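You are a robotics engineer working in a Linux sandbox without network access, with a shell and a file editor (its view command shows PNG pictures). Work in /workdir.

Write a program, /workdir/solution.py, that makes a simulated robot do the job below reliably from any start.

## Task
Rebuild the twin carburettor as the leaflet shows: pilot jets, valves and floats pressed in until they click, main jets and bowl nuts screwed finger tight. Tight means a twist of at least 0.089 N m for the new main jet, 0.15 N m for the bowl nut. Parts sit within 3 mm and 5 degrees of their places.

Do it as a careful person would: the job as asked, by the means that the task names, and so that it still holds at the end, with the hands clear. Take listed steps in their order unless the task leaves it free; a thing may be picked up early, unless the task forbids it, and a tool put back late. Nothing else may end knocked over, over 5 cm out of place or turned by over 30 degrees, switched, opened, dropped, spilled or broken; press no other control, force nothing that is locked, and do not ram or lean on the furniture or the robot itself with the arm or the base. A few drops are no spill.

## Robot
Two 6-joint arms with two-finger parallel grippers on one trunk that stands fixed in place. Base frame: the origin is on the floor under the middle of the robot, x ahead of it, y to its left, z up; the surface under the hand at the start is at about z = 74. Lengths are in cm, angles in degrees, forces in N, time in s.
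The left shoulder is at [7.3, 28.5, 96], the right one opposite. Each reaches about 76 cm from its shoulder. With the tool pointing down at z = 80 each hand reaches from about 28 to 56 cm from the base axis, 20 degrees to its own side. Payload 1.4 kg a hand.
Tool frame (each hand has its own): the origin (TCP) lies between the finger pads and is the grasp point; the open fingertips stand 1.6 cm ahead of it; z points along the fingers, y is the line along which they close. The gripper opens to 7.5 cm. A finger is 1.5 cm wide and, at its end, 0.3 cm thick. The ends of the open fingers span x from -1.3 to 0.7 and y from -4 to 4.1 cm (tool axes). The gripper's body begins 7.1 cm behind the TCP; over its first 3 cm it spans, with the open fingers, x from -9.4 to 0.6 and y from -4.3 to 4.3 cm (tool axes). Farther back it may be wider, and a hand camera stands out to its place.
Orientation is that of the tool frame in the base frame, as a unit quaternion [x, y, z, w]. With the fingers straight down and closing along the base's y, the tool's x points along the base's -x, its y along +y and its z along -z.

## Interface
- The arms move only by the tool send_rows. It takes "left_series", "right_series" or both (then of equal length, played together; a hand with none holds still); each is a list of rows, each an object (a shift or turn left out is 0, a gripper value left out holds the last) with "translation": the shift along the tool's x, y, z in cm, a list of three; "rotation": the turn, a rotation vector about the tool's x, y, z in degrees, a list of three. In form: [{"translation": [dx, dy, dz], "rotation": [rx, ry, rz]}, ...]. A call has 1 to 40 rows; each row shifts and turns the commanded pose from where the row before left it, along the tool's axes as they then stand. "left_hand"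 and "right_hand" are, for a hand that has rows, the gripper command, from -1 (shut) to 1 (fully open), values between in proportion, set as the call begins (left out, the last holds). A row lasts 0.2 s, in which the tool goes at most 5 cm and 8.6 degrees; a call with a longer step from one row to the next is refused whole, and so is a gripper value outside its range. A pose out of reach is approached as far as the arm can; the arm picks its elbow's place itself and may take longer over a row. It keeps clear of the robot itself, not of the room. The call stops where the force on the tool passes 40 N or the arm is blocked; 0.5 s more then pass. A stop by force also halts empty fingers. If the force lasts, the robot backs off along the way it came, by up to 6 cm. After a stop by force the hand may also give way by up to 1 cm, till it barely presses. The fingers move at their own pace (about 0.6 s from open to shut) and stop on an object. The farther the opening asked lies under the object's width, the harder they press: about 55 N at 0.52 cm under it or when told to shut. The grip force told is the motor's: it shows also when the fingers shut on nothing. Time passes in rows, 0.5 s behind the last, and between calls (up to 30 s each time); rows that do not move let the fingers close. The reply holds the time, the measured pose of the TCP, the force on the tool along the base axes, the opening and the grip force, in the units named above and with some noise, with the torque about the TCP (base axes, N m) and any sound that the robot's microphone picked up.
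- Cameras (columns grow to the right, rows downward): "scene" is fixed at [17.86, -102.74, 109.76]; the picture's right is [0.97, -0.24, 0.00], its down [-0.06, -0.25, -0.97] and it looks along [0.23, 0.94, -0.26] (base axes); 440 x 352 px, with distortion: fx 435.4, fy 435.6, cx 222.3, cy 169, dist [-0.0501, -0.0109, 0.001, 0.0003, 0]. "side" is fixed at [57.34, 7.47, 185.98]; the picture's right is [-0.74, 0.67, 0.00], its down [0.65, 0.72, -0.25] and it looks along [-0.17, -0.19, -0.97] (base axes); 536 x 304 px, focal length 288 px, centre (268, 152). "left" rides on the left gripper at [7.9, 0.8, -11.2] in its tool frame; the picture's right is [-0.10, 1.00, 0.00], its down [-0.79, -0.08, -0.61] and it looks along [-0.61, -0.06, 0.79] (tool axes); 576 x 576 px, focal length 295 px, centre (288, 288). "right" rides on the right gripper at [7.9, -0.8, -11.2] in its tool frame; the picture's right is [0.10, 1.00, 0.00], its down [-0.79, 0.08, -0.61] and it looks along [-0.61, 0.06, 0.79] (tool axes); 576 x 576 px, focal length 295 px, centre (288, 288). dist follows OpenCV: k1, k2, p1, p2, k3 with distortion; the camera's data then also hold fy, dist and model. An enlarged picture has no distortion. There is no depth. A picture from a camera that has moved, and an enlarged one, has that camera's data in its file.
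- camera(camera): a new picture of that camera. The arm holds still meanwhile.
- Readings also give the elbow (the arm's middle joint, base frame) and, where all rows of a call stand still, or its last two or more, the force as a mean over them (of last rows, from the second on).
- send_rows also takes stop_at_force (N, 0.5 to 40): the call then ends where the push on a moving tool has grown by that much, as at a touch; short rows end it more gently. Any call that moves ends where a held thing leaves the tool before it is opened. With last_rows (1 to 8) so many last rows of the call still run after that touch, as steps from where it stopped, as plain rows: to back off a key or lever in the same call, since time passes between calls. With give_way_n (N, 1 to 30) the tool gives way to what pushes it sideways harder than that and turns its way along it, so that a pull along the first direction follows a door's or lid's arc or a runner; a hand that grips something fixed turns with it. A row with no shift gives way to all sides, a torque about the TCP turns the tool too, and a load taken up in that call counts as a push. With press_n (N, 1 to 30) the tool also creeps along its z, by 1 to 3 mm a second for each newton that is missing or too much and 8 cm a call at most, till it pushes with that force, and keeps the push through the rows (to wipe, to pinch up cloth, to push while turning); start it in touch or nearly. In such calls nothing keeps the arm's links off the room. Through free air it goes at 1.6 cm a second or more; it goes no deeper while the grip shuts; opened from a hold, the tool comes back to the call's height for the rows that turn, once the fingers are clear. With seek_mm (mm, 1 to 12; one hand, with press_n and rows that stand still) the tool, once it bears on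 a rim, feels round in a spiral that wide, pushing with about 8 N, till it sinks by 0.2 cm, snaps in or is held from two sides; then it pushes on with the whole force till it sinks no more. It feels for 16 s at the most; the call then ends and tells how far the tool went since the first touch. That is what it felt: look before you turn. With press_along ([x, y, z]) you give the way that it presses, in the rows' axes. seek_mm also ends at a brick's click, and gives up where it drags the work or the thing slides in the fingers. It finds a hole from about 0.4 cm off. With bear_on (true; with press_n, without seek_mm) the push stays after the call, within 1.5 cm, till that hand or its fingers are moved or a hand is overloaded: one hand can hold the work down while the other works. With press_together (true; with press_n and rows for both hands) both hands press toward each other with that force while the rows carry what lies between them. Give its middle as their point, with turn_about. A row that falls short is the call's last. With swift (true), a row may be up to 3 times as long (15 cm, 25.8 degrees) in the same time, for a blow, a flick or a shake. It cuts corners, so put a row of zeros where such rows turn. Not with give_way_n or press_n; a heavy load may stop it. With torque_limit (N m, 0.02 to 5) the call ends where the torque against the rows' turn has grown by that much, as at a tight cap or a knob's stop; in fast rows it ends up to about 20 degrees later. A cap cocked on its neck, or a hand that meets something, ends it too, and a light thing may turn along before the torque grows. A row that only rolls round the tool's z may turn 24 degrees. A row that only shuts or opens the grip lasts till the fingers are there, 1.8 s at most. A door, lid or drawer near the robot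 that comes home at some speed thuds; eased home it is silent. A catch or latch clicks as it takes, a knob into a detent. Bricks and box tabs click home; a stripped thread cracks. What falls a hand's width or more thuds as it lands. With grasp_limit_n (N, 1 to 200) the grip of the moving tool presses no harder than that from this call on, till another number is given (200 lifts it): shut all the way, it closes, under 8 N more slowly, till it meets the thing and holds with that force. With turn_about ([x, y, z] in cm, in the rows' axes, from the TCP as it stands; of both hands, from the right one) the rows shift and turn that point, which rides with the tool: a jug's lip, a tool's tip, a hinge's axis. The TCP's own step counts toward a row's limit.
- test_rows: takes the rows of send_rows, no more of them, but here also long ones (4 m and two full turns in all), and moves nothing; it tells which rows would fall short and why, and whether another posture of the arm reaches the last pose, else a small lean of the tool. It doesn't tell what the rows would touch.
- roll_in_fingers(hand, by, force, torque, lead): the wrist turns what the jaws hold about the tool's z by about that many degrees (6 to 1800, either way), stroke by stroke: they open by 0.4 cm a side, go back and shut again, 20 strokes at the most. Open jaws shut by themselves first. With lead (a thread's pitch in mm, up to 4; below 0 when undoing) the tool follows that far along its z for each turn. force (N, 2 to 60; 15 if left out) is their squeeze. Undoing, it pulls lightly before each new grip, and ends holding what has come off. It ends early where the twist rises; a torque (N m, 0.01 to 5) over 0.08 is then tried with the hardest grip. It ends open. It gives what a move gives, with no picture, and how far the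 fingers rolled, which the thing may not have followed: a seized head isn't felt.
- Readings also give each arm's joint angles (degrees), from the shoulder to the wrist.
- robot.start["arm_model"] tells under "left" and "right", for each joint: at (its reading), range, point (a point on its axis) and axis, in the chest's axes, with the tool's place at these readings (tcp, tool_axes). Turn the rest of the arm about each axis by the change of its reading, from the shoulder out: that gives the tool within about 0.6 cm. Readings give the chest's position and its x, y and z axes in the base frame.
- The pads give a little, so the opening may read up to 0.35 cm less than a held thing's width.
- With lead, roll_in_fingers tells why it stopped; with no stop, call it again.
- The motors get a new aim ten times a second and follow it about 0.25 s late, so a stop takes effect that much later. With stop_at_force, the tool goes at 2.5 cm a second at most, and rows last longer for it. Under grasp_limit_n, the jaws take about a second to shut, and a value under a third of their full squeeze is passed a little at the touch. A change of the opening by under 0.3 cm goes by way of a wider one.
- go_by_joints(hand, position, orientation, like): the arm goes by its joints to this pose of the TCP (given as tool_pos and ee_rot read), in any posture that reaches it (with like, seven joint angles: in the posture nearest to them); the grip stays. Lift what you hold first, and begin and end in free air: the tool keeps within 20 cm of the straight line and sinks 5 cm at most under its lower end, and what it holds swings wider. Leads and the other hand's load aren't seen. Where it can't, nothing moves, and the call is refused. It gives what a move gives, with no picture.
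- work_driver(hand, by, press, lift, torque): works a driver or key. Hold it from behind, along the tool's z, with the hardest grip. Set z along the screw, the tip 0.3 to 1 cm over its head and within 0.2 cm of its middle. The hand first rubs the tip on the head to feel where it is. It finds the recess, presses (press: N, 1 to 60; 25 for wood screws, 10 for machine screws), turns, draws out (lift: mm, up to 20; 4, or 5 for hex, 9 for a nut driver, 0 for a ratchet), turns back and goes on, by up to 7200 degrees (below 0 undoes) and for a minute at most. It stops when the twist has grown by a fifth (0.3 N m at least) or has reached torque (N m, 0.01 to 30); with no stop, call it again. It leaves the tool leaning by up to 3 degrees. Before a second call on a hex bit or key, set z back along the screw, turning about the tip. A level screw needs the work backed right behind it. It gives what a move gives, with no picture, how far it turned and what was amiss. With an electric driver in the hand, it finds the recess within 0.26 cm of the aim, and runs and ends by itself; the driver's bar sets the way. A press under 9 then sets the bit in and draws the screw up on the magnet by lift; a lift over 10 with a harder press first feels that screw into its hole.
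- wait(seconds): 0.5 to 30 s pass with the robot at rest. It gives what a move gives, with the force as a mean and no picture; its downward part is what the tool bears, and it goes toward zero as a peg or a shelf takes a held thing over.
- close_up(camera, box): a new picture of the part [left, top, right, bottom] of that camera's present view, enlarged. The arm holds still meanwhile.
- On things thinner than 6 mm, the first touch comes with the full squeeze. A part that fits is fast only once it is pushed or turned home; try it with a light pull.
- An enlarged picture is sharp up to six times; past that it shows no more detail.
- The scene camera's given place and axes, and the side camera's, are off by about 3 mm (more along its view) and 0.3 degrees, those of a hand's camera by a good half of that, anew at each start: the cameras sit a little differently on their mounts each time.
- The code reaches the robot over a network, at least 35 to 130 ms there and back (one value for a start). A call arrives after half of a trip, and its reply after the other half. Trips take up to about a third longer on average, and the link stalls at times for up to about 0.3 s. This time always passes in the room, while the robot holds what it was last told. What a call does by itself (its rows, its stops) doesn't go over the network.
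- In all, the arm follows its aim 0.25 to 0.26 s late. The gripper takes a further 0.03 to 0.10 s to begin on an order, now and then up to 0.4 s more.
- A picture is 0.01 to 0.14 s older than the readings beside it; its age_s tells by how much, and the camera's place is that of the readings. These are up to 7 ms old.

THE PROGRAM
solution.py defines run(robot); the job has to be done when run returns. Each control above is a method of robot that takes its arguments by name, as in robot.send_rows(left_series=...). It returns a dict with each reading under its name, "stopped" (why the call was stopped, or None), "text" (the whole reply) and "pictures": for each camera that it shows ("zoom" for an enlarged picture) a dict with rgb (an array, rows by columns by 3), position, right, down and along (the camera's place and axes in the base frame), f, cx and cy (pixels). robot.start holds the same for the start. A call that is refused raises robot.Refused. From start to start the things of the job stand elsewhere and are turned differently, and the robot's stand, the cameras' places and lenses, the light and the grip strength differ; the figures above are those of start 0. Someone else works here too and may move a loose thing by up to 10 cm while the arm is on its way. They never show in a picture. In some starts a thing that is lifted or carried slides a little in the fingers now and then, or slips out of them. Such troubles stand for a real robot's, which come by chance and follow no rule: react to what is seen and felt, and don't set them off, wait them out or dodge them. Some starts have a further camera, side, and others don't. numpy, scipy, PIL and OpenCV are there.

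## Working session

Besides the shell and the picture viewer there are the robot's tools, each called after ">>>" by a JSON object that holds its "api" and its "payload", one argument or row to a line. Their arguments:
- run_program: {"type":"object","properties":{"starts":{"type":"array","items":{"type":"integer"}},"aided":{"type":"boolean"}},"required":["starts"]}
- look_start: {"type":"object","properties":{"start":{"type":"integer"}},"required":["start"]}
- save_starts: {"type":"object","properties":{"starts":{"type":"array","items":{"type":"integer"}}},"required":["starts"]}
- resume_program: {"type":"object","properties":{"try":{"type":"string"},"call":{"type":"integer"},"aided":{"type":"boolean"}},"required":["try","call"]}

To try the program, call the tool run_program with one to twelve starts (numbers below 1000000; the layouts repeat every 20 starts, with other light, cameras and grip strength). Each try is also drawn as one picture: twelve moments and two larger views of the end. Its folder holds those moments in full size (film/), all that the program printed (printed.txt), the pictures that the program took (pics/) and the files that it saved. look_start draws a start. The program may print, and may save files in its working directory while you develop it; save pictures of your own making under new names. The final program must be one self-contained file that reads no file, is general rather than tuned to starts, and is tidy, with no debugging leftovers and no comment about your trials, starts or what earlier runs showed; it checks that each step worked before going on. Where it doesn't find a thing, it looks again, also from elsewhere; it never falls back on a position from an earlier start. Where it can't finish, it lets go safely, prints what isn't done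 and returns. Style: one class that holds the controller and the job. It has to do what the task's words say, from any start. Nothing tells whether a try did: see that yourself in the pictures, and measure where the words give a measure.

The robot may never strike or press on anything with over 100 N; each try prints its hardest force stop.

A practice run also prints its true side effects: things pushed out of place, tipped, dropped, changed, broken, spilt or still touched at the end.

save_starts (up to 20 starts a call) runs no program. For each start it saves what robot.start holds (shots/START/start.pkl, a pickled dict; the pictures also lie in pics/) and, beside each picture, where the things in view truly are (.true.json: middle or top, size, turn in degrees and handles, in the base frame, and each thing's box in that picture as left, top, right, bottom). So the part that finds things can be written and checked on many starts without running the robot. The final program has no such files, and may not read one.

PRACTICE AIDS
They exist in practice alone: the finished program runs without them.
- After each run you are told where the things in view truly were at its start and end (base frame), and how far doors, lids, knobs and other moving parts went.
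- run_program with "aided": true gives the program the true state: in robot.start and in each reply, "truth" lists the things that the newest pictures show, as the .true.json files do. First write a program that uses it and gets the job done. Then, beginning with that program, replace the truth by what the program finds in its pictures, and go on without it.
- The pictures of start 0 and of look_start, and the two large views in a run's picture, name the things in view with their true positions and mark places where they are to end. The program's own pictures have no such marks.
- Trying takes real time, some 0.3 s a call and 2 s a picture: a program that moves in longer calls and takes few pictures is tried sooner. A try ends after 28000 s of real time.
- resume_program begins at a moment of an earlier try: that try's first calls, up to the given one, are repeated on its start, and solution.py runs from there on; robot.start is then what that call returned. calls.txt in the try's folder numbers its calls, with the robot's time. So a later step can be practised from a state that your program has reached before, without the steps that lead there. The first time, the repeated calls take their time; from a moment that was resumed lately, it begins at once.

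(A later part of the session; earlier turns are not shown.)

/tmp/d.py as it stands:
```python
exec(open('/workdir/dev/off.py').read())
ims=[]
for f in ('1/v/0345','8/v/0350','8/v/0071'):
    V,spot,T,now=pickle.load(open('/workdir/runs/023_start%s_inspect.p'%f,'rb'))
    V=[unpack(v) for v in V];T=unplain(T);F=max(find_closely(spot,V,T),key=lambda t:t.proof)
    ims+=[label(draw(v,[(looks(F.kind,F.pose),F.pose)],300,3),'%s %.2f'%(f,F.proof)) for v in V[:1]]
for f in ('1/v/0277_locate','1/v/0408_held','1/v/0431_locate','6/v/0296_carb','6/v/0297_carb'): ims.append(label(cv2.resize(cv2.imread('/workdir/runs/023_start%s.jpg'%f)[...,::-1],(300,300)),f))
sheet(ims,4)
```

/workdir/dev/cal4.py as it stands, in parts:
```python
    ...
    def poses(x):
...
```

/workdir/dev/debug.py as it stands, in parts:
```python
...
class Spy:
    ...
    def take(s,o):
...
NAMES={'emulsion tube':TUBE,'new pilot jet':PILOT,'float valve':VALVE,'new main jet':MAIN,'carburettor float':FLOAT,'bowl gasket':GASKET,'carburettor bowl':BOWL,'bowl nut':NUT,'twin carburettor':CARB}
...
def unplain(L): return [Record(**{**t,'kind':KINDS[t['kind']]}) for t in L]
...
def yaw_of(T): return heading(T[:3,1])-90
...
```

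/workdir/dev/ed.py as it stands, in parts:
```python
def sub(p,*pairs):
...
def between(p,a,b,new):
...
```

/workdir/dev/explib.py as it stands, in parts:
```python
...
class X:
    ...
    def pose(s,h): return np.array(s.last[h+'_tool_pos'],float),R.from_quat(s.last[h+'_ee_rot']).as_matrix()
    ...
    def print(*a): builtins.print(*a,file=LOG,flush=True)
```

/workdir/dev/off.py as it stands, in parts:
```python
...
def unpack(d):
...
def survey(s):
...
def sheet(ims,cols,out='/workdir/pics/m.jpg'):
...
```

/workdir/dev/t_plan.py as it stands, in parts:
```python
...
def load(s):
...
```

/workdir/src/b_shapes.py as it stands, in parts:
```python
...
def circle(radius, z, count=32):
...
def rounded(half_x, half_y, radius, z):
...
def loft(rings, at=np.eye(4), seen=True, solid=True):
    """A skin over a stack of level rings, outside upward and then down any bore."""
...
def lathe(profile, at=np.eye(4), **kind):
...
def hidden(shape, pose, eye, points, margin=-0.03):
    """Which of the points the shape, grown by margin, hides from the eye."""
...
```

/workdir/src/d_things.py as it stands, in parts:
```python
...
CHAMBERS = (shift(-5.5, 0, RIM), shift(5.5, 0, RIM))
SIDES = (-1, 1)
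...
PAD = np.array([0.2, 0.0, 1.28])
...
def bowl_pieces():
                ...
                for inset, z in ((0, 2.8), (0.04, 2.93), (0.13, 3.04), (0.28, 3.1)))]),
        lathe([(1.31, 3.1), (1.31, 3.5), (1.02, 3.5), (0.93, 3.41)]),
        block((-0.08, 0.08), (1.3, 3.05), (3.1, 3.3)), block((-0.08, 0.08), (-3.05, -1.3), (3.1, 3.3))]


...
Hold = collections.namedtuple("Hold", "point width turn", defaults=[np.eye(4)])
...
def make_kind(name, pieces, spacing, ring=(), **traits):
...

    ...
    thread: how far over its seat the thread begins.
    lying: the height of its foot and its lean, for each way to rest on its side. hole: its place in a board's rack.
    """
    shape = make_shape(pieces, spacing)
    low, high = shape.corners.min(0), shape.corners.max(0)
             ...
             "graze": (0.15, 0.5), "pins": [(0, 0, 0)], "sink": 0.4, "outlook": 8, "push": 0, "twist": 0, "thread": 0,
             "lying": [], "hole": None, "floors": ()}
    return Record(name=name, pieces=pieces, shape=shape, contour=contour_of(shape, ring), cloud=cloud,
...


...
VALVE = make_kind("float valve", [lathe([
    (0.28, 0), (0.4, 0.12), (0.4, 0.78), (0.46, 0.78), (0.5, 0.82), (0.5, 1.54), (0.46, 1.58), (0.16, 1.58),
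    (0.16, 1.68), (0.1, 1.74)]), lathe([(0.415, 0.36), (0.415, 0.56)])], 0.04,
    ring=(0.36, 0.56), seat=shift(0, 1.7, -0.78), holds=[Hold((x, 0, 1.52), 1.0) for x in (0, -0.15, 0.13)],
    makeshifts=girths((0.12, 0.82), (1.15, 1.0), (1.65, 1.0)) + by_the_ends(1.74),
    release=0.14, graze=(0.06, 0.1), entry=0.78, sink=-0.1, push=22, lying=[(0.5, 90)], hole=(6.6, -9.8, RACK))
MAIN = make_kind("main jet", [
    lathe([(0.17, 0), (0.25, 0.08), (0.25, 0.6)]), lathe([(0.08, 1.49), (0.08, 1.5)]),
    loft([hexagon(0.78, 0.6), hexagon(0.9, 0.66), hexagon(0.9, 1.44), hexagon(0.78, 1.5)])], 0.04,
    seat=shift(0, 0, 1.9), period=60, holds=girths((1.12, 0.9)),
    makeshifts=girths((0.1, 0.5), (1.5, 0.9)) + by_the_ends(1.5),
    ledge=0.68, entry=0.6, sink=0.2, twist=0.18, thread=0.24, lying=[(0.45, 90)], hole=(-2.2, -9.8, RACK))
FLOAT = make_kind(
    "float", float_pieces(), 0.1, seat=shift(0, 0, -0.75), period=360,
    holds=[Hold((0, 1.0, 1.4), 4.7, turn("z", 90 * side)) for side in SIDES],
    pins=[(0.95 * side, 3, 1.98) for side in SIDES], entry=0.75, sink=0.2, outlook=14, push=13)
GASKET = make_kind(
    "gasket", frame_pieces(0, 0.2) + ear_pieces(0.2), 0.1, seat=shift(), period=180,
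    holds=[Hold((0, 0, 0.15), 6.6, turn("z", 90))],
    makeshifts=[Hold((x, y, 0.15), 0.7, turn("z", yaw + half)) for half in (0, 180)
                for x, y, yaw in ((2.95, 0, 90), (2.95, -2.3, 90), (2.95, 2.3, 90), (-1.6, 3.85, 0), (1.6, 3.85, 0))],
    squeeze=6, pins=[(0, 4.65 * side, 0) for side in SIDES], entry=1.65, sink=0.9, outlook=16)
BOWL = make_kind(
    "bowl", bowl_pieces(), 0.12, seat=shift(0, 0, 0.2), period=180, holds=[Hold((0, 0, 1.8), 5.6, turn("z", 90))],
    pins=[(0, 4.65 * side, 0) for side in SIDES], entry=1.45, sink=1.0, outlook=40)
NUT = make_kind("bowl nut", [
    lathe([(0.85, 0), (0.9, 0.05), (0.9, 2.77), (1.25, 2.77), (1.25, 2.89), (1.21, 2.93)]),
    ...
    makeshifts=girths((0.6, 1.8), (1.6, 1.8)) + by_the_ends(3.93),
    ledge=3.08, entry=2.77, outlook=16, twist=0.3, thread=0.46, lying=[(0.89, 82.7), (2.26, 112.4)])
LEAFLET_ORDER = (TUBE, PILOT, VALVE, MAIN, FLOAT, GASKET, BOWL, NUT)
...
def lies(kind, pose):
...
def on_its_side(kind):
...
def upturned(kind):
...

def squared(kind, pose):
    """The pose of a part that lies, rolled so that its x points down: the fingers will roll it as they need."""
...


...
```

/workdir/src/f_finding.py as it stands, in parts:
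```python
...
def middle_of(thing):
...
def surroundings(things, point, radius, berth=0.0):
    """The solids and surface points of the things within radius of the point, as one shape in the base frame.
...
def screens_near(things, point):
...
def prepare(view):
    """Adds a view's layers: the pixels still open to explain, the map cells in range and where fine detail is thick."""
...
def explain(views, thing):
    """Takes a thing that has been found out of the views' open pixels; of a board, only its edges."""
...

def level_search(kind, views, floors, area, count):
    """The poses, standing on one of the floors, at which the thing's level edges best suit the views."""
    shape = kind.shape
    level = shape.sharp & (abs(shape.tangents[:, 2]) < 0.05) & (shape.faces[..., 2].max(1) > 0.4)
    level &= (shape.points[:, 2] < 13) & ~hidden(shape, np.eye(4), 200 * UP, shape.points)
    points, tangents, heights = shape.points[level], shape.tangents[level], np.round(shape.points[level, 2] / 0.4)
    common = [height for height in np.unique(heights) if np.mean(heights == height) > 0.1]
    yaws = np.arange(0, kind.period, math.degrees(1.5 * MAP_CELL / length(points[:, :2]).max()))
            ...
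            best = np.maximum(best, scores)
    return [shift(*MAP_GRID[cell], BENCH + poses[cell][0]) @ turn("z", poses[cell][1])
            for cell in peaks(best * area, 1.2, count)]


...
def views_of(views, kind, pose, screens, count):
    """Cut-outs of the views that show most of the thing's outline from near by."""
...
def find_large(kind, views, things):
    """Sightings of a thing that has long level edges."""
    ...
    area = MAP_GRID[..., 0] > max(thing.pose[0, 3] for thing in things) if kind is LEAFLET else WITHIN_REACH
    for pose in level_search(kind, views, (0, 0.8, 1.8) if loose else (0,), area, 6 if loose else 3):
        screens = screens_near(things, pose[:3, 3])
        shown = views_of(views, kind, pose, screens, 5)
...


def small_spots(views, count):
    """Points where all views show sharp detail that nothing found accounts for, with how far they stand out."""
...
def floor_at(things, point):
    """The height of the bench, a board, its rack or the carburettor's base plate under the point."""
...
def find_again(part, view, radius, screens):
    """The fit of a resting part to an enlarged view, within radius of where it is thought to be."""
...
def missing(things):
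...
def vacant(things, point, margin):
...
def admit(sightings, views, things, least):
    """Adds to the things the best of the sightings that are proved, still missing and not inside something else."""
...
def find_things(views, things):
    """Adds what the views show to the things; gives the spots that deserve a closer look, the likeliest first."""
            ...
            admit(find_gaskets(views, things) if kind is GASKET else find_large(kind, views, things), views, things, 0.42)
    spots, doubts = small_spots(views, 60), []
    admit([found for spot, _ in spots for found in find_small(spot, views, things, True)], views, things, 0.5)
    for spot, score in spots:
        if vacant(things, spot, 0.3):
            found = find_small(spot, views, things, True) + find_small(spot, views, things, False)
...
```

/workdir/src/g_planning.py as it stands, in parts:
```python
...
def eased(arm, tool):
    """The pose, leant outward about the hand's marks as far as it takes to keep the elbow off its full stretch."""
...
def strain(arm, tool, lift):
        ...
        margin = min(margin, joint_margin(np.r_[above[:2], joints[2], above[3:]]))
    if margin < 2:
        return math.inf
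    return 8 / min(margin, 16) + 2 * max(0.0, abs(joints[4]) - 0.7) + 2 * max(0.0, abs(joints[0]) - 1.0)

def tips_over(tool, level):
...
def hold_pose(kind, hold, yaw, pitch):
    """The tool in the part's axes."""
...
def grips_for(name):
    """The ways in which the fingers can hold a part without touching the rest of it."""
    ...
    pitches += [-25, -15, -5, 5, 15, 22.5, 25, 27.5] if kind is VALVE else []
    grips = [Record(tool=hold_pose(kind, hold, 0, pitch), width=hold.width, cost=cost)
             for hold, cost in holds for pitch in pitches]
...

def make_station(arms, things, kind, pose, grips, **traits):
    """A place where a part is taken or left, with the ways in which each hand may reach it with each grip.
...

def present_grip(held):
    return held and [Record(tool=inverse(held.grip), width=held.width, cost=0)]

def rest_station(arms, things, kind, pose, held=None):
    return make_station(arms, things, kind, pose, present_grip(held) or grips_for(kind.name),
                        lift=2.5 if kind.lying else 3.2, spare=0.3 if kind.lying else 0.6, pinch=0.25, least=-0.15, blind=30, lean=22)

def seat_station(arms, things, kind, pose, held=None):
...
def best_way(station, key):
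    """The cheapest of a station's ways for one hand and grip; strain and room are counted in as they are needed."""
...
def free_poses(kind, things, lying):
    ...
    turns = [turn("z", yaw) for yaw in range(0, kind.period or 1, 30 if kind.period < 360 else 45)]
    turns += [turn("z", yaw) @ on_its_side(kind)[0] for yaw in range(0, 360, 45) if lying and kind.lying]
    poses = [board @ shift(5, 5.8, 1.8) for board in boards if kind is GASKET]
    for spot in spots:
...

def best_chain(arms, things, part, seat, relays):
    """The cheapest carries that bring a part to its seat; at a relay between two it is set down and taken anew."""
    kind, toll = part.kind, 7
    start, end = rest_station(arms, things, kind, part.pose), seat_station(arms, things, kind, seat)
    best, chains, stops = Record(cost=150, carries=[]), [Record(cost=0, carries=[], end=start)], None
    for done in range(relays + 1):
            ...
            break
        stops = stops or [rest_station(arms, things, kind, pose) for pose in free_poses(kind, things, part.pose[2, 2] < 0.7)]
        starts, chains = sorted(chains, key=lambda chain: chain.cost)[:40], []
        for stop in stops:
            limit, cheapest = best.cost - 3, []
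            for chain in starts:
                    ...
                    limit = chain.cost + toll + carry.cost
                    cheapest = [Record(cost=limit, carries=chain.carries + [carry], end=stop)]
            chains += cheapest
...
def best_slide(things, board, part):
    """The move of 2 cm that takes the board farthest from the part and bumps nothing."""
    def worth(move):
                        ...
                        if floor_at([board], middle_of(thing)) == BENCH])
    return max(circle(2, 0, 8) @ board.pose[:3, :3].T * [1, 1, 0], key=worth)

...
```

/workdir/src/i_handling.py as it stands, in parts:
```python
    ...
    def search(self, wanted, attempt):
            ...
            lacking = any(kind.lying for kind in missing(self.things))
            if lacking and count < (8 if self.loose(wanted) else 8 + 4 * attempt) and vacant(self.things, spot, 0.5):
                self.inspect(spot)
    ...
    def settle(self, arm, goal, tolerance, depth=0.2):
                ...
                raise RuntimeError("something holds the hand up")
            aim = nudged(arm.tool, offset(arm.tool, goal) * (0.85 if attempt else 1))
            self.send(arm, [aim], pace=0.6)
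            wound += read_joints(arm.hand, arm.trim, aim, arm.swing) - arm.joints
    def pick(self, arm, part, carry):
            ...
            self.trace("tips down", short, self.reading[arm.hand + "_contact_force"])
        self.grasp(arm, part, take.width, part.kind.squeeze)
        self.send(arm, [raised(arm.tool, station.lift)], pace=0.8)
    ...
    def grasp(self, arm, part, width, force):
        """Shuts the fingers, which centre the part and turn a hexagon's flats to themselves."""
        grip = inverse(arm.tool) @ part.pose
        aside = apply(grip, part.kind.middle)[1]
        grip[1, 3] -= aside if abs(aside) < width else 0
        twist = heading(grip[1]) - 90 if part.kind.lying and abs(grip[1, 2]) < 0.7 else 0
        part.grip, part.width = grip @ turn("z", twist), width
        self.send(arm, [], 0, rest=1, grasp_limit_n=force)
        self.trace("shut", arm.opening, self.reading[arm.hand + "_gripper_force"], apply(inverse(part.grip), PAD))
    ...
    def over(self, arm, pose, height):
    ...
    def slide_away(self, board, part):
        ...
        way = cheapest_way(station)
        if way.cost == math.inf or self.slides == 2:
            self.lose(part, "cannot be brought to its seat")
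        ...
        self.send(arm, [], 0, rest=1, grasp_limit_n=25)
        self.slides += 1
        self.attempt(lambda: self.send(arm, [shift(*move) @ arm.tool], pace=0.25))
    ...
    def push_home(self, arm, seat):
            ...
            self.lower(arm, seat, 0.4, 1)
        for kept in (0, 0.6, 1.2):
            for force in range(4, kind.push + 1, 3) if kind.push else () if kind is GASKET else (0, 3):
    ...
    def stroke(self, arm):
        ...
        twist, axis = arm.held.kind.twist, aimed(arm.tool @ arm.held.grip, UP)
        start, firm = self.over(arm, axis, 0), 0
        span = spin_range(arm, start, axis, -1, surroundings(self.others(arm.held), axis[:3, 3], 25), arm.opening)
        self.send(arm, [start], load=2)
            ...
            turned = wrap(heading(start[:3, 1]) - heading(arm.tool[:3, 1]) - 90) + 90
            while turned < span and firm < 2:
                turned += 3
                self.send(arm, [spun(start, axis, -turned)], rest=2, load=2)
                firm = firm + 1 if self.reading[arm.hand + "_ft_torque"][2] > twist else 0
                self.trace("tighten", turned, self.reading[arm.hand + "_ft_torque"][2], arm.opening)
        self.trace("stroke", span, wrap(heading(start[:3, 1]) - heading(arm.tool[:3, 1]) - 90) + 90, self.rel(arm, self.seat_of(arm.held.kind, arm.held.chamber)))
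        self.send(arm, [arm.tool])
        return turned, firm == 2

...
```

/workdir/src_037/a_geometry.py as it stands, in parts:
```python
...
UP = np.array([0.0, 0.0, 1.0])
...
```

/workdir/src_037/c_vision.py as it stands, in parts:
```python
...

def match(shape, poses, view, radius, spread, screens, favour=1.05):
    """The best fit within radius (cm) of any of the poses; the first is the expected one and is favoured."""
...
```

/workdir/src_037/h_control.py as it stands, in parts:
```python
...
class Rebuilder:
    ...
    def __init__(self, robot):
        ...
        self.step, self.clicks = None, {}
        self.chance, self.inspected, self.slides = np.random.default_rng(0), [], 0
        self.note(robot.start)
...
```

```bash
cd /workdir; cat > /tmp/e.py <<'E'
exec(open('/workdir/dev/ed.py').read())
sub('src/i_handling.py',
("        start, firm = self.over(arm, axis, 0), 0\n","        start, torques = self.over(arm, axis, 0), [0, 0, 0]\n"),
("while turned < span and firm < 2:","while turned < span and np.mean(torques[-3:]) < twist:"),
('''                firm = firm + 1 if self.reading[arm.hand + "_ft_torque"][2] > twist else 0
''','''                torques.append(min(self.reading[arm.hand + "_ft_torque"][2], 1.25 * twist))
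'''),
("return turned, firm == 2","return turned, np.mean(torques[-3:]) >= twist"),
("for kept in (0, 0.6, 1.2):","for kept in (0, 2.5, 4):"),
("            aim = nudged(arm.tool, offset(arm.tool, goal) * (0.85 if attempt else 1))\n","            aim = eased(arm, nudged(arm.tool, offset(arm.tool, goal) * (0.85 if attempt else 1)))\n"),
("vacant(self.things, spot, 0.5)","vacant(self.things, spot, 0.15)"),
("if way.cost == math.inf or self.slides == 2:","if way.cost == math.inf or self.board_slid:"),
("self.slides += 1","self.board_slid = True"),
("self.grasp(arm, part, take.width, part.kind.squeeze)","self.grasp(arm, part, take.grip.width, part.kind.squeeze)"),
('''which centre the part and turn a hexagon's flats to themselves."""
        grip = inverse(arm.tool) @ part.pose
''','''which centre and straighten the part and turn a hexagon's flats to themselves."""
        grip = inverse(arm.tool) @ part.pose
        if part.kind.lying and abs(grip[1, 2]) < 0.7:
            grip = aimed(grip, unit(grip[:3, 2] * [1, 0, 1]))
            grip = grip @ turn("z", heading(grip[1]) - 90)
'''),
('''        twist = heading(grip[1]) - 90 if part.kind.lying and abs(grip[1, 2]) < 0.7 else 0
        part.grip, part.width = grip @ turn("z", twist), width
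''','''        part.grip, part.width = grip, width
'''))
sub('src/h_control.py',("self.chance, self.inspected, self.slides = np.random.default_rng(0), [], 0","self.chance, self.inspected, self.board_slid = np.random.default_rng(0), [], False"))
sub('src/d_things.py',("twist=0.18","twist=0.165"),("twist=0.3,","twist=0.28,"))
sub('src/f_finding.py',('''    spots, doubts = small_spots(views, 60), []
''','''    spots, doubts = small_spots(views, 60), []
    for spot, _ in spots:
        spot[2] += np.clip(floor_at(things, spot) + 0.6 - spot[2], 0, 0.8)
'''),("        if vacant(things, spot, 0.3):","        if vacant(things, spot, 0.15):"))
sub('src/g_planning.py',("    if margin < 2:\n","    if margin < (0.5 if arm.held else 2):\n"),
("The move of 2 cm that","The move of 3.3 cm that"),("circle(2, 0, 8)","circle(3.3, 0, 8)"))
between('src/g_planning.py','def make_station','def present_grip','''def approaches(kind, pose, skewed):
    """The turns of a grip round the part, each with its cost. A skewed one leaves it to the fingers to set it square."""
    period = 180 if lies(kind, pose) else kind.period
    skews = (0, -15, 15) if skewed and kind.lying else (0,)
    askew = [(turn("z", roll) @ turn("x", slant), 7 * bool(roll) + 7 * bool(slant))
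             for roll in (skews if period else (0,)) for slant in (skews if lies(kind, pose) else (0,))]
    return [(turn("z", yaw), *skew) for yaw in range(0, 360, period or 10) for skew in askew]


def make_station(arms, things, kind, pose, grips, skewed=False, **traits):
    """A place where a part is taken or left, with the ways in which each hand may reach it with each grip.

    traits: how high the hand comes and leaves over it (lift), how much wider (spare) and narrower (pinch) than
    the part the fingers may be there, the least room that they may have, the cost of not seeing the place from
    over it (blind), and the lean of the tool that counts as awkward.
    """
    ways, turns = {}, approaches(kind, pose, skewed)
    turns += [(yaw @ turn("z", 5), *rest) for yaw, *rest in turns if len(grips) == 1 and len(turns) == 36]
    floor = apply(pose, kind.cloud)[:, 2].min() if lies(kind, pose) else floor_at(things, pose[:3, 3])
    level = [(number, grip) for number, grip in enumerate(grips) if abs(pose[2] @ grip.tool[:, 1]) < 0.8]
    for (number, grip), (yaw, skew, toll) in itertools.product(level, turns):
        tool = pose @ yaw @ (grip.pivot @ skew @ inverse(grip.pivot) @ grip.tool if toll else grip.tool)
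        lean = math.degrees(math.atan2(-tool[2, 0], -tool[2, 2]))
        if -58 < lean < min(73, 4.2 * traits["lean"]):
            width, cost = grip.width + 0.2 * bool(toll), grip.cost + toll + ((lean - 8) / traits["lean"]) ** 2
            under = floor_at(things, apply(tool, PAD)) if kind is GASKET else floor
            tool = tips_over(tool, under + 0.12 + bool(toll) * abs(tool[2, 1]) * width / 2)
            for arm in arms:
                ways.setdefault((arm.hand, number), []).append(
                    Record(arm=arm, tool=tool, grip=grip, width=width, cost=cost, strain=None, room=None))
    bounds = {key: min(way.cost for way in ways[key]) for key in ways}
    scene = surroundings(things, pose[:3, 3], 28, 0.3)
    return Record(kind=kind, pose=pose, ways=ways, bounds=bounds, scene=scene, **traits)


''')
sub('src/g_planning.py',
("def rest_station(arms, things, kind, pose, held=None):\n    return make_station(arms, things, kind, pose, present_grip(held) or grips_for(kind.name),\n",
 "def rest_station(arms, things, kind, pose, held=None, skewed=False):\n    return make_station(arms, things, kind, pose, present_grip(held) or grips_for(kind.name), skewed,\n"),
("Record(tool=hold_pose(kind, hold, 0, pitch), width=hold.width, cost=cost)","Record(tool=hold_pose(kind, hold, 0, pitch), pivot=shift(*hold.point), width=hold.width, cost=cost)"),
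("    start, end = rest_station(arms, things, kind, part.pose), seat_station(arms, things, kind, seat)\n","    start, end = rest_station(arms, things, kind, part.pose, skewed=True), seat_station(arms, things, kind, seat)\n"))
between('src/c_vision.py','def match',None,'''def match(shape, poses, view, radius, spread, screens):
    """The best fit within radius (cm) of any of the poses; the first is the expected one and is favoured."""
    def fit_from(start, reach, favour=1.0):
        found = fit(shape, start, [view], spread, np.geomspace(reach, 0.5, 5) * shape.spacing, screens)
        return favour * found.share * math.sqrt(found.length), found

    if view is None:
        return Record(pose=poses[0], share=0.0, length=0.0)
    first, *rest = (slid(shape, pose, view, radius, screens) for pose in poses)
    fits = [fit_from(start, reach, 1.05 if start is first[1] else 1.0)
            for _, start in [first, *sorted(rest, key=lambda item: -item[0])[:2]] for reach in (2.5, 5)]
    if max(found.share for _, found in fits) < 0.5:
        moves = np.random.default_rng(0).normal(0, 0.25, (20, 3)) * [1, 1, 0.7]
        fits += [fit_from(shift(*move) @ poses[0], 4, 0.9) for move in moves]
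    return max(fits, key=lambda item: item[0])[1]
''')
E
python /tmp/e.py; grep -n "def aimed" -A8 src/a_geometry.py
cat > dev/t_spots.py <<'E'
exec(open('/workdir/dev/off.py').read())
for a in sys.argv[1:]:
    r,s,n=a.split(':');f=sorted(glob.glob('/workdir/runs/%s_start%s/v/*_survey.p'%(r,s)))[int(n)]
    V,T,truth,drops=pickle.load(open(f,'rb'));V=[unpack(v) for v in V];T=[t for t in unplain(T) if t.kind.seat is None or t.chamber is not None]
    for v in V: prepare(v)
    spots=find_things(V,T);print(a,[k.name for k in missing(T)],len(spots))
    for t in truth:
        k=NAMES.get(t['name'])
        if k and k.lying and 70<t['centre'][2]<84 and not any(x.kind is k and length((middle_of(x)-t['centre'])[:2])<2 for x in T):
            print('  ',k.name,t['centre'],[(i,x.round(1)) for i,x in enumerate(spots) if length((x-t['centre'])[:2])<2.2])
E
python dev/t_spots.py 037:72:0 037:72:1 037:63:0 &
cat > /tmp/a.py <<'E'
exec(open('/workdir/dev/off.py').read())
for r,n in (('65','0495'),('77','1434')):
    d=pickle.load(open(glob.glob('/workdir/runs/037_start%s/state_%s*'%(r,n))[0],'rb'));things=unplain(d['things']);arms=[Record(**a) for a in d['arms'].values()]
    for p in things:
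        if p.kind is MAIN and p.chamber is None:
            st=rest_station(arms,[t for t in things if t is not p],MAIN,p.pose,skewed=True);W=[best_way(st,k) for k in st.ways];W=sorted([w for w in W if w.cost<1e9],key=lambda w:w.cost)
            print(len(W),[(w.arm.hand[0],w.width,round(lean(w.tool)),round(w.room,2),round(w.cost)) for w in W][:10])
pv,before,after,things,step=pickle.load(open('/workdir/runs/037_start77/v/0462_locate.p','rb'));v=unpack(pv)
f=find_again(Record(kind=VALVE,pose=before),v,1.5,[]);print(f.share,f.length,offset(before,f.pose))
E
python /tmp/a.py; wait
```

```text
101:def aimed(pose, axis):
102-    """The pose turned the shortest way so that its z lies along axis."""
103-    local = unit(axis @ pose[:3, :3])
104-    return nudged(pose, np.r_[0, 0, 0, unit(np.cross(UP, local)) * angle(UP, local)])
105-
106-
107-# ---------------------------------------------------------------- arms
108-
109-ARM_BASE = {"left": np.array([6.0, 30.0, 96.0]), "right": np.array([6.0, -30.0, 96.0])}
0 []
64 [('r', 1.1, -4, np.float64(0.01), 13), ('r', 1.1, -9, np.float64(-0.04), 15), ('r', 1.1, -4, -0.02, 16), ('r', 1.1, -9, np.float64(-0.0), 16), ('r', 1.1, -14, np.float64(-0.05), 19), ('r', 1.1, 0, np.float64(-0.11), 19), ('r', 1.1, 1, -0.13, 20), ('r', 1.1, 0, np.float64(-0.11), 21), ('r', 1.1, 1, np.float64(-0.09), 22), ('r', 1.1, 1, np.float64(-0.07), 23)]
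0.7058675701001114 8.76 [-0.06 -0.09 -0.06  0.15  1.   -0.  ]
037:72:0 ['pilot jet'] 32
   pilot jet [39.5, -24.3, 76.3] []
037:72:1 ['pilot jet'] 31
   pilot jet [39.5, -24.3, 76.3] []
037:63:0 ['bowl nut', 'pilot jet'] 38
   pilot jet [48.3, -32.3, 75.2] [(0, array([ 48. , -32.7,  75.4]))]
```

```bash
cd /workdir; cat > /tmp/a.py <<'E'
exec(open('/workdir/dev/off.py').read())
for n in ('0495','0575'):
    d=pickle.load(open(glob.glob('/workdir/runs/037_start65/state_%s*'%n)[0],'rb'));things=unplain(d['things']);arms=[Record(**a) for a in d['arms'].values()]
    for p in things:
        if p.kind is MAIN and p.chamber is None:
            st=rest_station(arms,[t for t in things if t is not p],MAIN,p.pose,skewed=True);[best_way(st,k) for k in st.ways]
            W=sorted([w for k in st.ways for w in st.ways[k] if w.room is not None],key=lambda w:-w.room)
            print(p.pose[:3,3],floor_at(things,p.pose[:3,3]),[(w.arm.hand[0],w.width,round(lean(w.tool)),round(yaw_of(w.tool)),round(float(w.room),2),round(min(w.cost,999))) for w in W][:6])
            b=[t for t in things if t.kind is TRAY];print([apply(inverse(t.pose),p.pose[:3,3]) for t in b],[heading(t.pose[:3,0]) for t in b])
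E
python /tmp/a.py; grep -h "DONE main" runs/037_start65/log.txt;  grep -h "DONE bowl nut" runs/037_start65/log.txt | tail -1; ls runs/037_start65; python - <<'E'
import pickle,glob
for f in sorted(glob.glob('/workdir/runs/037_start65/v/*survey.p'))[:1]:
    V,T,truth,drops=pickle.load(open(f,'rb'))
    print([(t['centre'],t['tilt']) for t in truth if 'main' in t['name']])
E
```

```text
[ 36.85 -31.33  74.77] 74.8 [('r', 0.9, 0, 87, -0.36, 999), ('r', 1.1, 20, 12, -0.37, 999), ('r', 0.9, 0, -93, -0.37, 999), ('r', 1.1, 10, 12, -0.38, 999), ('r', 0.9, 10, -93, -0.39, 999), ('r', 0.9, 10, 87, -0.39, 999)]
[array([-3.13, -7.75,  0.9 ]), array([45.55, -6.27,  0.75])] [-93.24519904445356, -89.72308433771848]
[ 36.86 -31.31  74.78] 74.8 [('r', 1.1, -10, -15, -0.01, 15), ('r', 1.1, -10, -15, -0.02, 13), ('r', 1.1, -20, -15, -0.05, 17), ('r', 1.1, -20, -15, -0.05, 14), ('r', 1.1, 0, -15, -0.07, 17), ('r', 1.1, 0, -15, -0.09, 49)]
[array([-3.15, -7.75,  0.89]), array([45.54, -6.21,  0.86])] [-93.24618073514542, -89.70956087449031]
423 t646 DONE main jet 0 cpu 90 [([46.8, -4.3, 87.4], 0), ([33.6, -32.4, 77.5], 0)]
1178 t1840 DONE bowl nut 1 cpu 209 [([46.8, -4.3, 87.7], 0), ([48.1, -15.2, 87.7], 0)]
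calls.txt
film
film.png
log.txt
pics
printed.txt
solution.py
state_0054_search.p
state_0088_emulsiontube0.p
state_0123_emulsiontube1.p
state_0157_pilotjet0.p
state_0188_pilotjet1.p
state_0223_floatvalve0.p
state_0262_floatvalve1.p
state_0423_mainjet0.p
state_0495_search.p
state_0575_search.p
state_0628_search.p
state_0663_float0.p
state_0695_float1.p
state_0726_gasket0.p
state_0755_gasket1.p
state_0787_bowl0.p
state_0857_search.p
state_0892_bowl1.p
state_1052_bowlnut0.p
state_1178_bowlnut1.p
v
[([46.8, -4.3, 87.4], 0), ([35.8, -31.6, 75.5], 0)]
```

```bash
cd /workdir; python - <<'E'
import pickle,glob,numpy as np
for d in sorted(glob.glob('/workdir/runs/033_start*')):
    fs=sorted(glob.glob(d+'/v/*survey.p'))
    if not fs: continue
    V,T,truth,drops=pickle.load(open(fs[-1],'rb'))
    print(d[-2:],[(x[0][:7],np.round(x[1]).astype(int).tolist()) for x in drops])
    print('    ',[(t['name'].replace('carburettor ','')[:8],np.round(t['centre']).astype(int).tolist(),t['tilt']) for t in truth if t['tilt']>8 or t['centre'][2]>79 and 'twin' not in t['name']])
E
```

```text
t0 [('float', [45, -1, 91]), ('gasket', [53, 5, 88]), ('bowl', [54, 17, 89]), ('bowl nu', [38, 18, 86]), ('float', [45, -14, 90]), ('gasket', [51, -20, 89]), ('bowl', [51, -26, 92]), ('bowl nu', [53, -27, 90])]
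     [('bowl gas', [53, 5, 75], 18), ('bowl gas', [51, -27, 77], 49), ('float', [47, 1, 76], 14), ('bowl nut', [31, 13, 75], 83), ('float', [7, -16, 8], 90)]
14 [('float', [36, 6, 83]), ('gasket', [54, 16, 89]), ('bowl', [55, 16, 89]), ('bowl nu', [53, 7, 93]), ('float', [37, -6, 83]), ('gasket', [54, -8, 89]), ('bowl', [52, 2, 93]), ('bowl nu', [46, 4, 90])]
     [('bowl gas', [53, 18, 76], 18), ('bowl', [57, 22, 77], 16), ('bowl gas', [54, -12, 75], 174), ('bowl', [49, -20, 76], 180), ('bowl nut', [57, 14, 76], 180)]
18 [('float', [45, 16, 85]), ('gasket', [43, 0, 89]), ('bowl', [47, 15, 89]), ('float', [23, -16, 78]), ('gasket', [43, -19, 89]), ('bowl', [43, -24, 89])]
     [('bowl gas', [43, 4, 75], 18), ('new pilo', [29, 16, 75], 90), ('float', [31, 32, 75], 180), ('bowl nut', [-58, 97, 1], 83)]
t3 [('float', [49, 27, 83]), ('gasket', [54, 8, 89]), ('bowl', [58, 6, 90]), ('float', [34, -20, 79]), ('gasket', [53, -39, 87]), ('bowl', [54, -24, 92])]
     [('bowl gas', [53, 9, 77], 12), ('bowl', [58, 12, 77], 16)]
t7 [('float', [36, 1, 90]), ('gasket', [41, 2, 89]), ('bowl', [43, 9, 89]), ('bowl nu', [40, 12, 85]), ('gasket', [43, -29, 88]), ('bowl', [41, -14, 92]), ('bowl nu', [30, -2, 88])]
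     [('bowl gas', [43, 6, 76], 151), ('bowl gas', [41, 0, 85], 0), ('bowl', [52, -32, 76], 176), ('new pilo', [46, 7, 74], 90)]
t9 [('float', [49, 27, 79]), ('gasket', [48, 12, 88]), ('bowl', [49, 19, 88]), ('bowl nu', [46, 10, 92]), ('float', [41, -13, 87]), ('gasket', [41, -5, 89]), ('bowl', [38, -1, 92])]
     [('bowl gas', [39, 14, 75], 180), ('bowl', [47, 25, 78], 24), ('bowl', [37, -10, 76], 180), ('bowl nut', [39, 14, 76], 83), ('new pilo', [33, -6, 74], 90)]
```

```bash
cd /workdir; cat > /tmp/a.py <<'E'
exec(open('/workdir/dev/off.py').read())
ims=[]
for s in (14,7,9,18):
    f=sorted(glob.glob('/workdir/runs/033_start%d/v/*_survey.p'%s))[-1]
    V,T,truth,drops=pickle.load(open(f,'rb'));V=[unpack(v) for v in V];T=unplain(T)
    t=[t for t in truth if t['tilt']>170 and NAMES.get(t['name']) in(BOWL,FLOAT)][0];print(f,t['centre'],t['tilt'])
    for v in views_of(V,BOWL,shift(*t['centre'])@shift(0,0,-1.7),screens_near(T[:2],np.array(t['centre'])),2): ims.append(cv2.resize(v.rgb[::-1,::-1],(330,330),interpolation=cv2.INTER_CUBIC))
sheet(ims,4)
E
rm -f pics/m.jpg; python /tmp/a.py; sed -n 1,95p src/b_shapes.py
```

```text
/workdir/runs/033_start14/v/0278_survey.p [49.4, -19.6, 76.5] 180
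/workdir/runs/033_start7/v/0356_survey.p [51.8, -32.2, 75.8] 176
/workdir/runs/033_start9/v/0340_survey.p [37.1, -10.0, 75.7] 180
/workdir/runs/033_start18/v/0402_survey.p [31.3, 32.4, 75.2] 180
from a_geometry import *


# ---------------------------------------------------------------- shapes

def circle(radius, z, count=32):
    angles = np.arange(count) * 2 * np.pi / count
    return np.column_stack([radius * np.cos(angles), radius * np.sin(angles), np.full(count, z)])


def hexagon(flats, z):
    return circle(flats / math.sqrt(3), z, 6)


def rounded(half_x, half_y, radius, z):
    corners = np.array([[1, 1, 0], [-1, 1, 0], [-1, -1, 0], [1, -1, 0]]) * [half_x - radius, half_y - radius, 0]
    if radius == 0:
        return corners + [0, 0, z]
    arc = circle(radius, z, 24)
    return np.vstack([corner + arc[np.arange(6 * i, 6 * i + 7) % 24] for i, corner in enumerate(corners)])


def loft(rings, at=np.eye(4), seen=True, solid=True):
    """A skin over a stack of level rings, outside upward and then down any bore."""
    return Record(rings=np.array(rings, float), at=at, seen=seen, solid=solid)


def lathe(profile, at=np.eye(4), **kind):
    return loft([circle(radius, z) for radius, z in profile], at, **kind)


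def block(xs, ys, zs, at=np.eye(4), radius=0, **kind):
    rings = [rounded((xs[1] - xs[0]) / 2, (ys[1] - ys[0]) / 2, radius, z) for z in zs]
    return loft(rings, at @ shift(sum(xs) / 2, sum(ys) / 2), **kind)


def loft_edges(piece):
    """Each edge's two ends and the normals of the two faces that meet in it."""
    rings, after = piece.rings, np.roll(piece.rings, -1, axis=1)
    faces = unit(np.cross(after[1:] - rings[:-1], rings[1:] - after[:-1]))
    cap = np.broadcast_to(UP, faces[:1].shape)
    bore = rings[-1, 0, 2] < rings[-2, 0, 2]
    inward = unit(np.cross(UP, after[-1:] - rings[-1:]))
    capped = np.concatenate([-cap, faces, inward if bore else cap])
    around = np.stack([rings, after, capped[:-1], capped[1:]], axis=2)
    upward = np.stack([rings[:-1], rings[1:], np.roll(faces, 1, axis=1), faces], axis=2)
    edges = np.concatenate([around, upward]).reshape(-1, 4, 3) @ piece.at[:3, :3].T
    edges[:, :2] += piece.at[:3, 3]
    return edges


def loft_solids(piece):
    """Convex solids, each as 26 planes (normal, -distance), that fill the loft's rising stretches."""
    sides, solids = circle(1, 0, 24), []
    for low, high in zip(piece.rings[:-1], piece.rings[1:]):
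        rise = high[0, 2] - low[0, 2]
        if rise > 0.1:
            near, far = (low @ sides.T).max(0), (high @ sides.T).max(0)
            lean = (far - near) / rise
            walls = np.column_stack([sides[:, :2], -lean, lean * low[0, 2] - near]) / np.hypot(1, lean)[:, None]
            planes = np.vstack([walls, [0, 0, -1, low[0, 2]], [0, 0, 1, -high[0, 2]]])
            solids.append((planes @ inverse(piece.at), apply(piece.at, np.vstack([low, high]))))
    return solids


def shape_from(edges, solids, spacing):
    """Edge samples for matching pictures, and convex solids for hiding and for clearance."""
    spans = length(edges[:, 1] - edges[:, 0])
    sharp = np.sum(edges[:, 2] * edges[:, 3], axis=1) < 0.9
    marks = np.arange(spacing / 2, spans.sum(), spacing)
    owner = np.searchsorted(np.cumsum(spans), marks)
    tangents = unit(edges[owner, 1] - edges[owner, 0])
    points = edges[owner, 1] - tangents * (np.cumsum(spans)[owner] - marks)[:, None]
    middles = np.array([(corners.min(0) + corners.max(0)) / 2 for _, corners in solids])
    return Record(points=points, tangents=tangents, faces=edges[owner, 2:], sharp=sharp[owner], spacing=spacing,
                  planes=np.array([planes for planes, _ in solids], np.float32), middles=middles,
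                  radii=np.array([length(corners - m).max() for (_, corners), m in zip(solids, middles)]),
                  hulls=[corners for _, corners in solids], corners=np.unique(np.round(edges[:, 0], 3), axis=0))


def make_shape(pieces, spacing):
    edges = np.concatenate([loft_edges(piece) for piece in pieces if piece.seen])
    return shape_from(edges, [solid for piece in pieces if piece.solid for solid in loft_solids(piece)], spacing)


def contour_of(shape, heights=()):
    """The shape without its creases, except for those at these heights."""
    kept = (abs(shape.points[:, 2:] - np.array(heights)) < 0.005).any(1) & (abs(shape.tangents[:, 2]) < 0.01)
    return Record(**{**vars(shape), "sharp": kept})


def thinned(points, cell):
    return points[np.unique(np.round(points / cell), axis=0, return_index=True)[1]]
```

View /workdir/pics/m.jpg

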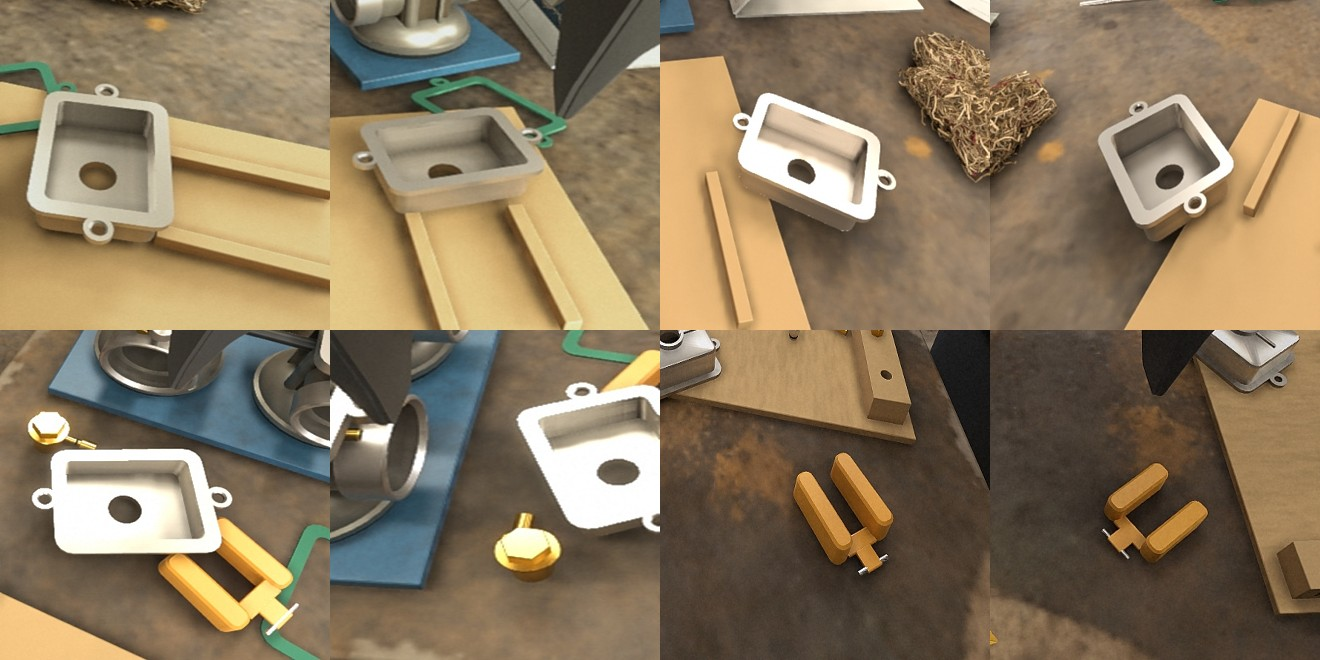

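```bash
cd /workdir; cat > /tmp/e.py <<'E'
exec(open('/workdir/dev/ed.py').read())
sub('src/d_things.py',
('''        lathe([(1.31, 3.1),''','''        loft([rounded(2.6, 3.5, 0.53, z) for z in (0, 0.2)], solid=False),
        lathe([(1.31, 3.1),'''),
('''holds=[Hold((0, 0, 1.8), 5.6, turn("z", 90))],
''','''holds=[Hold((0, 0, 1.8), 5.6, turn("z", 90))],
    makeshifts=[Hold((0, y, 0.2), 6.6, turn("z", 90)) for y in (0, -2.2, 2.2)], tips=(58, 180),
'''),
('''turn("z", 90 * side)) for side in SIDES],
''','''turn("z", 90 * side)) for side in SIDES], tips=(90, 180),
'''),
('''"lying": [], "hole"''','''"lying": [], "tips": (), "hole"'''),
('''hole: its place in a board's rack.
''','''hole: its place in a board's rack.
    tips: the turns about its x at which a large part that has fallen over is set down on the way to its foot.
'''),
('''def squared(kind''','''def tipped(kind, degrees):
    pose = turn("x", degrees) @ shift(*-kind.middle)
    return raised(pose, -apply(pose, kind.cloud)[:, 2].min())


def squared(kind'''))
sub('src/g_planning.py',
('''    turns += [turn("z", yaw) @ on_its_side(kind)[0] for yaw in range(0, 360, 45) if lying and kind.lying]
''','''    sides = on_its_side(kind)[:1] + [tipped(kind, degrees) for degrees in kind.tips]
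    turns += [turn("z", yaw) @ side for yaw in range(0, 360, 45) for side in sides if lying]
'''),
('''def best_chain(''','''def relay_stations(arms, things, kind, pose):
    """The stations at which a part is left and taken anew; left at a slant, it falls onto its foot in between."""
    station = rest_station(arms, things, kind, pose)
    fallen = raised(aimed(pose, UP), floor_at(things, pose[:3, 3]) - pose[2, 3])
    return station, rest_station(arms, things, kind, fallen) if 0.4 < pose[2, 2] < 0.9 else station


def best_chain('''),
('''        stops = stops or [rest_station(arms, things, kind, pose) for pose in free_poses(kind, things, part.pose[2, 2] < 0.7)]
''','''        stops = stops or [relay_stations(arms, things, kind, pose)
                          for pose in free_poses(kind, things, part.pose[2, 2] < 0.7)]
'''),
("        for stop in stops:\n","        for stop, onward in stops:\n"),
("[carry], end=stop)]","[carry], end=onward)]"))
sub('src/f_finding.py',
('''def level_search(kind, views, floors, area, count):
    """The poses, standing on one of the floors, at which the thing's level edges best suit the views."""
    shape = kind.shape
    level = shape.sharp & (abs(shape.tangents[:, 2]) < 0.05) & (shape.faces[..., 2].max(1) > 0.4)
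    level &= (shape.points[:, 2] < 13) & ~hidden(shape, np.eye(4), 200 * UP, shape.points)
    points, tangents, heights = shape.points[level], shape.tangents[level], np.round(shape.points[level, 2] / 0.4)
''','''def level_search(kind, stance, views, floors, area, count):
    """The poses, with that stance on one of the floors, at which the thing's level edges best suit the views."""
    points, tangents = apply(stance, kind.shape.points), kind.shape.tangents @ stance[:3, :3].T
    level = kind.shape.sharp & (abs(tangents[:, 2]) < 0.05) & ((kind.shape.faces @ stance[2, :3]).max(1) > 0.4)
    level &= (points[:, 2] < 13) & ~hidden(kind.shape, stance, 200 * UP, points)
    points, tangents, heights = points[level], tangents[level], np.round(points[level, 2] / 0.4)
'''),
('''@ turn("z", poses[cell][1])
''','''@ turn("z", poses[cell][1]) @ stance
'''),
('''    for pose in level_search(kind, views, (0, 0.8, 1.8) if loose else (0,), area, 6 if loose else 3):
''','''    poses = level_search(kind, np.eye(4), views, (0, 0.8, 1.8) if loose else (0,), area, 6 if loose else 3)
    poses += level_search(kind, upturned(kind), views, (0, 0.8, 1.8), area, 3) if loose else []
    for pose in poses:
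'''))
E
python /tmp/e.py; cat > dev/t_over.py <<'E'
exec(open('/workdir/dev/off.py').read())
for s in sys.argv[1:]:
    f=sorted(glob.glob('/workdir/runs/033_start%s/v/*_survey.p'%s))[-1]
    V,T,truth,drops=pickle.load(open(f,'rb'));V=[unpack(v) for v in V];T=[t for t in unplain(T) if t.kind.seat is None]
    for v in V: prepare(v)
    for t in T: explain(V,t)
    d=pickle.load(open(glob.glob(os.path.dirname(f)+'/../state_*')[0],'rb'));arms=[Record(hand=h,trim=a['trim'],mishaps=[],held=None) for h,a in d['arms'].items()]
    for k in(BOWL,FLOAT):
        F=find_large(k,V,T);admit(F,V,T,.42)
        for t in truth:
            if NAMES.get(t['name']) is k: print(s,k.name,t['centre'],t['tilt'],'proofs up/down',[round(float(max([x.proof for x in F if length(middle_of(x)-t['centre'])<3.5 and x.pose[2,2]*g>0],default=0)),2) for g in(1,-1)])
    for p in T:
        if p.pose[2,2]<.5:
            t0=time.time();c=best_chain(arms,[t for t in T if t is not p],p,T[1].pose@CHAMBERS[0]@p.kind.seat,3)
            print('   cost %.0f'%c.cost,*['[%s w%.1f %.0f/%.2f>%.0f/%.2f@%s up%.1f]'%(k.hand[0],k.take.width,lean(k.take.tool),k.take.room,lean(k.leave.tool),k.leave.room,k.end.pose[:3,3].round(),k.end.pose[2,2]) for k in c.carries],'%.0fs'%(time.time()-t0),flush=True)
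E
python dev/t_over.py 14 7 0 > /tmp/o1 & python dev/t_over.py 9 18 3; wait; cat /tmp/o1
```

```text
9 bowl [47.0, 25.3, 77.7] 24 proofs up/down [0.43, 0.23]
9 bowl [37.1, -10.0, 75.7] 180 proofs up/down [0.26, 0.57]
9 float [48.0, 28.9, 76.0] 0 proofs up/down [0.0, 0.0]
9 float [43.5, -11.7, 75.2] 0 proofs up/down [0.7, 0.7]
   cost 52 [r w6.6 10/0.73>10/1.50@[ 48. -24.  78.] up-1.0] [l w6.6 65/-0.06>-57/1.50@[34. 37. 78.] up0.5] [l w5.6 20/1.26>20/1.50@[46.  3. 85.] up1.0] 3s
   cost 79 [r w4.7 -0/0.53>0/0.71@[ 42. -24.  77.] up-1.0] [r w4.7 55/0.44>-35/1.18@[ 40. -41.  77.] up0.0] [r w4.7 -45/1.36>45/0.11@[46.  3. 84.] up1.0] 3s
18 bowl [45.5, 21.6, 76.5] 0 proofs up/down [0.67, 0.34]
18 bowl [42.9, -29.0, 76.7] 3 proofs up/down [0.59, 0.33]
18 float [31.3, 32.4, 75.2] 180 proofs up/down [0.61, 0.72]
18 float [26.5, -17.1, 75.2] 0 proofs up/down [0.7, 0.64]
   cost 41 [l w4.7 49/0.45>-40/1.50@[35. 23. 77.] up0.0] [r w4.7 55/1.50>-35/0.68@[ 27. -49.  74.] up1.0] [r w4.7 10/1.01>10/0.24@[41. -5. 84.] up1.0] 6s
3 bowl [58.5, 11.6, 77.0] 16 proofs up/down [0.44, 0.0]
3 bowl [52.4, -26.7, 76.5] 0 proofs up/down [0.62, 0.28]
3 float [46.5, 30.0, 75.2] 0 proofs up/down [0.7, 0.63]
3 float [33.8, -19.7, 75.2] 0 proofs up/down [0.72, 0.65]
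14 bowl [57.4, 21.7, 76.6] 16 proofs up/down [0.58, 0.0]
14 bowl [49.4, -19.6, 76.5] 180 proofs up/down [0.26, 0.59]
14 float [34.3, 9.0, 75.2] 0 proofs up/down [0.68, 0.59]
14 float [36.8, -6.6, 75.2] 0 proofs up/down [0.65, 0.55]
   cost 54 [r w6.6 20/1.50>20/1.50@[ 43. -17.  78.] up-1.0] [r w6.6 65/-0.06>-57/1.50@[ 34. -36.  78.] up0.5] [r w5.6 20/1.35>20/1.50@[51. -1. 85.] up1.0] 4s
7 bowl [44.1, 13.6, 77.5] 0 proofs up/down [0.66, 0.31]
7 bowl [51.8, -32.2, 75.8] 176 proofs up/down [0.24, 0.62]
7 float [34.9, 15.2, 76.0] 0 proofs up/down [0.69, 0.63]
7 float [40.5, -57.6, 75.2] 0 proofs up/down [0.68, 0.65]
   cost 50 [r w6.6 16/1.50>20/1.50@[27. -5. 78.] up-1.0] [r w6.6 -50/0.05>72/0.71@[36. 25. 79.] up0.5] [l w5.6 10/1.49>10/1.50@[41. -0. 85.] up1.0] 7s
0 bowl [52.5, 18.8, 76.5] 0 proofs up/down [0.64, 0.33]
0 bowl [50.0, -30.6, 76.5] 0 proofs up/down [0.57, 0.24]
0 float [46.6, 0.7, 75.9] 14 proofs up/down [0.65, 0.63]
0 float [6.9, -15.9, 7.5] 90 proofs up/down [0.0, 0.0]
```

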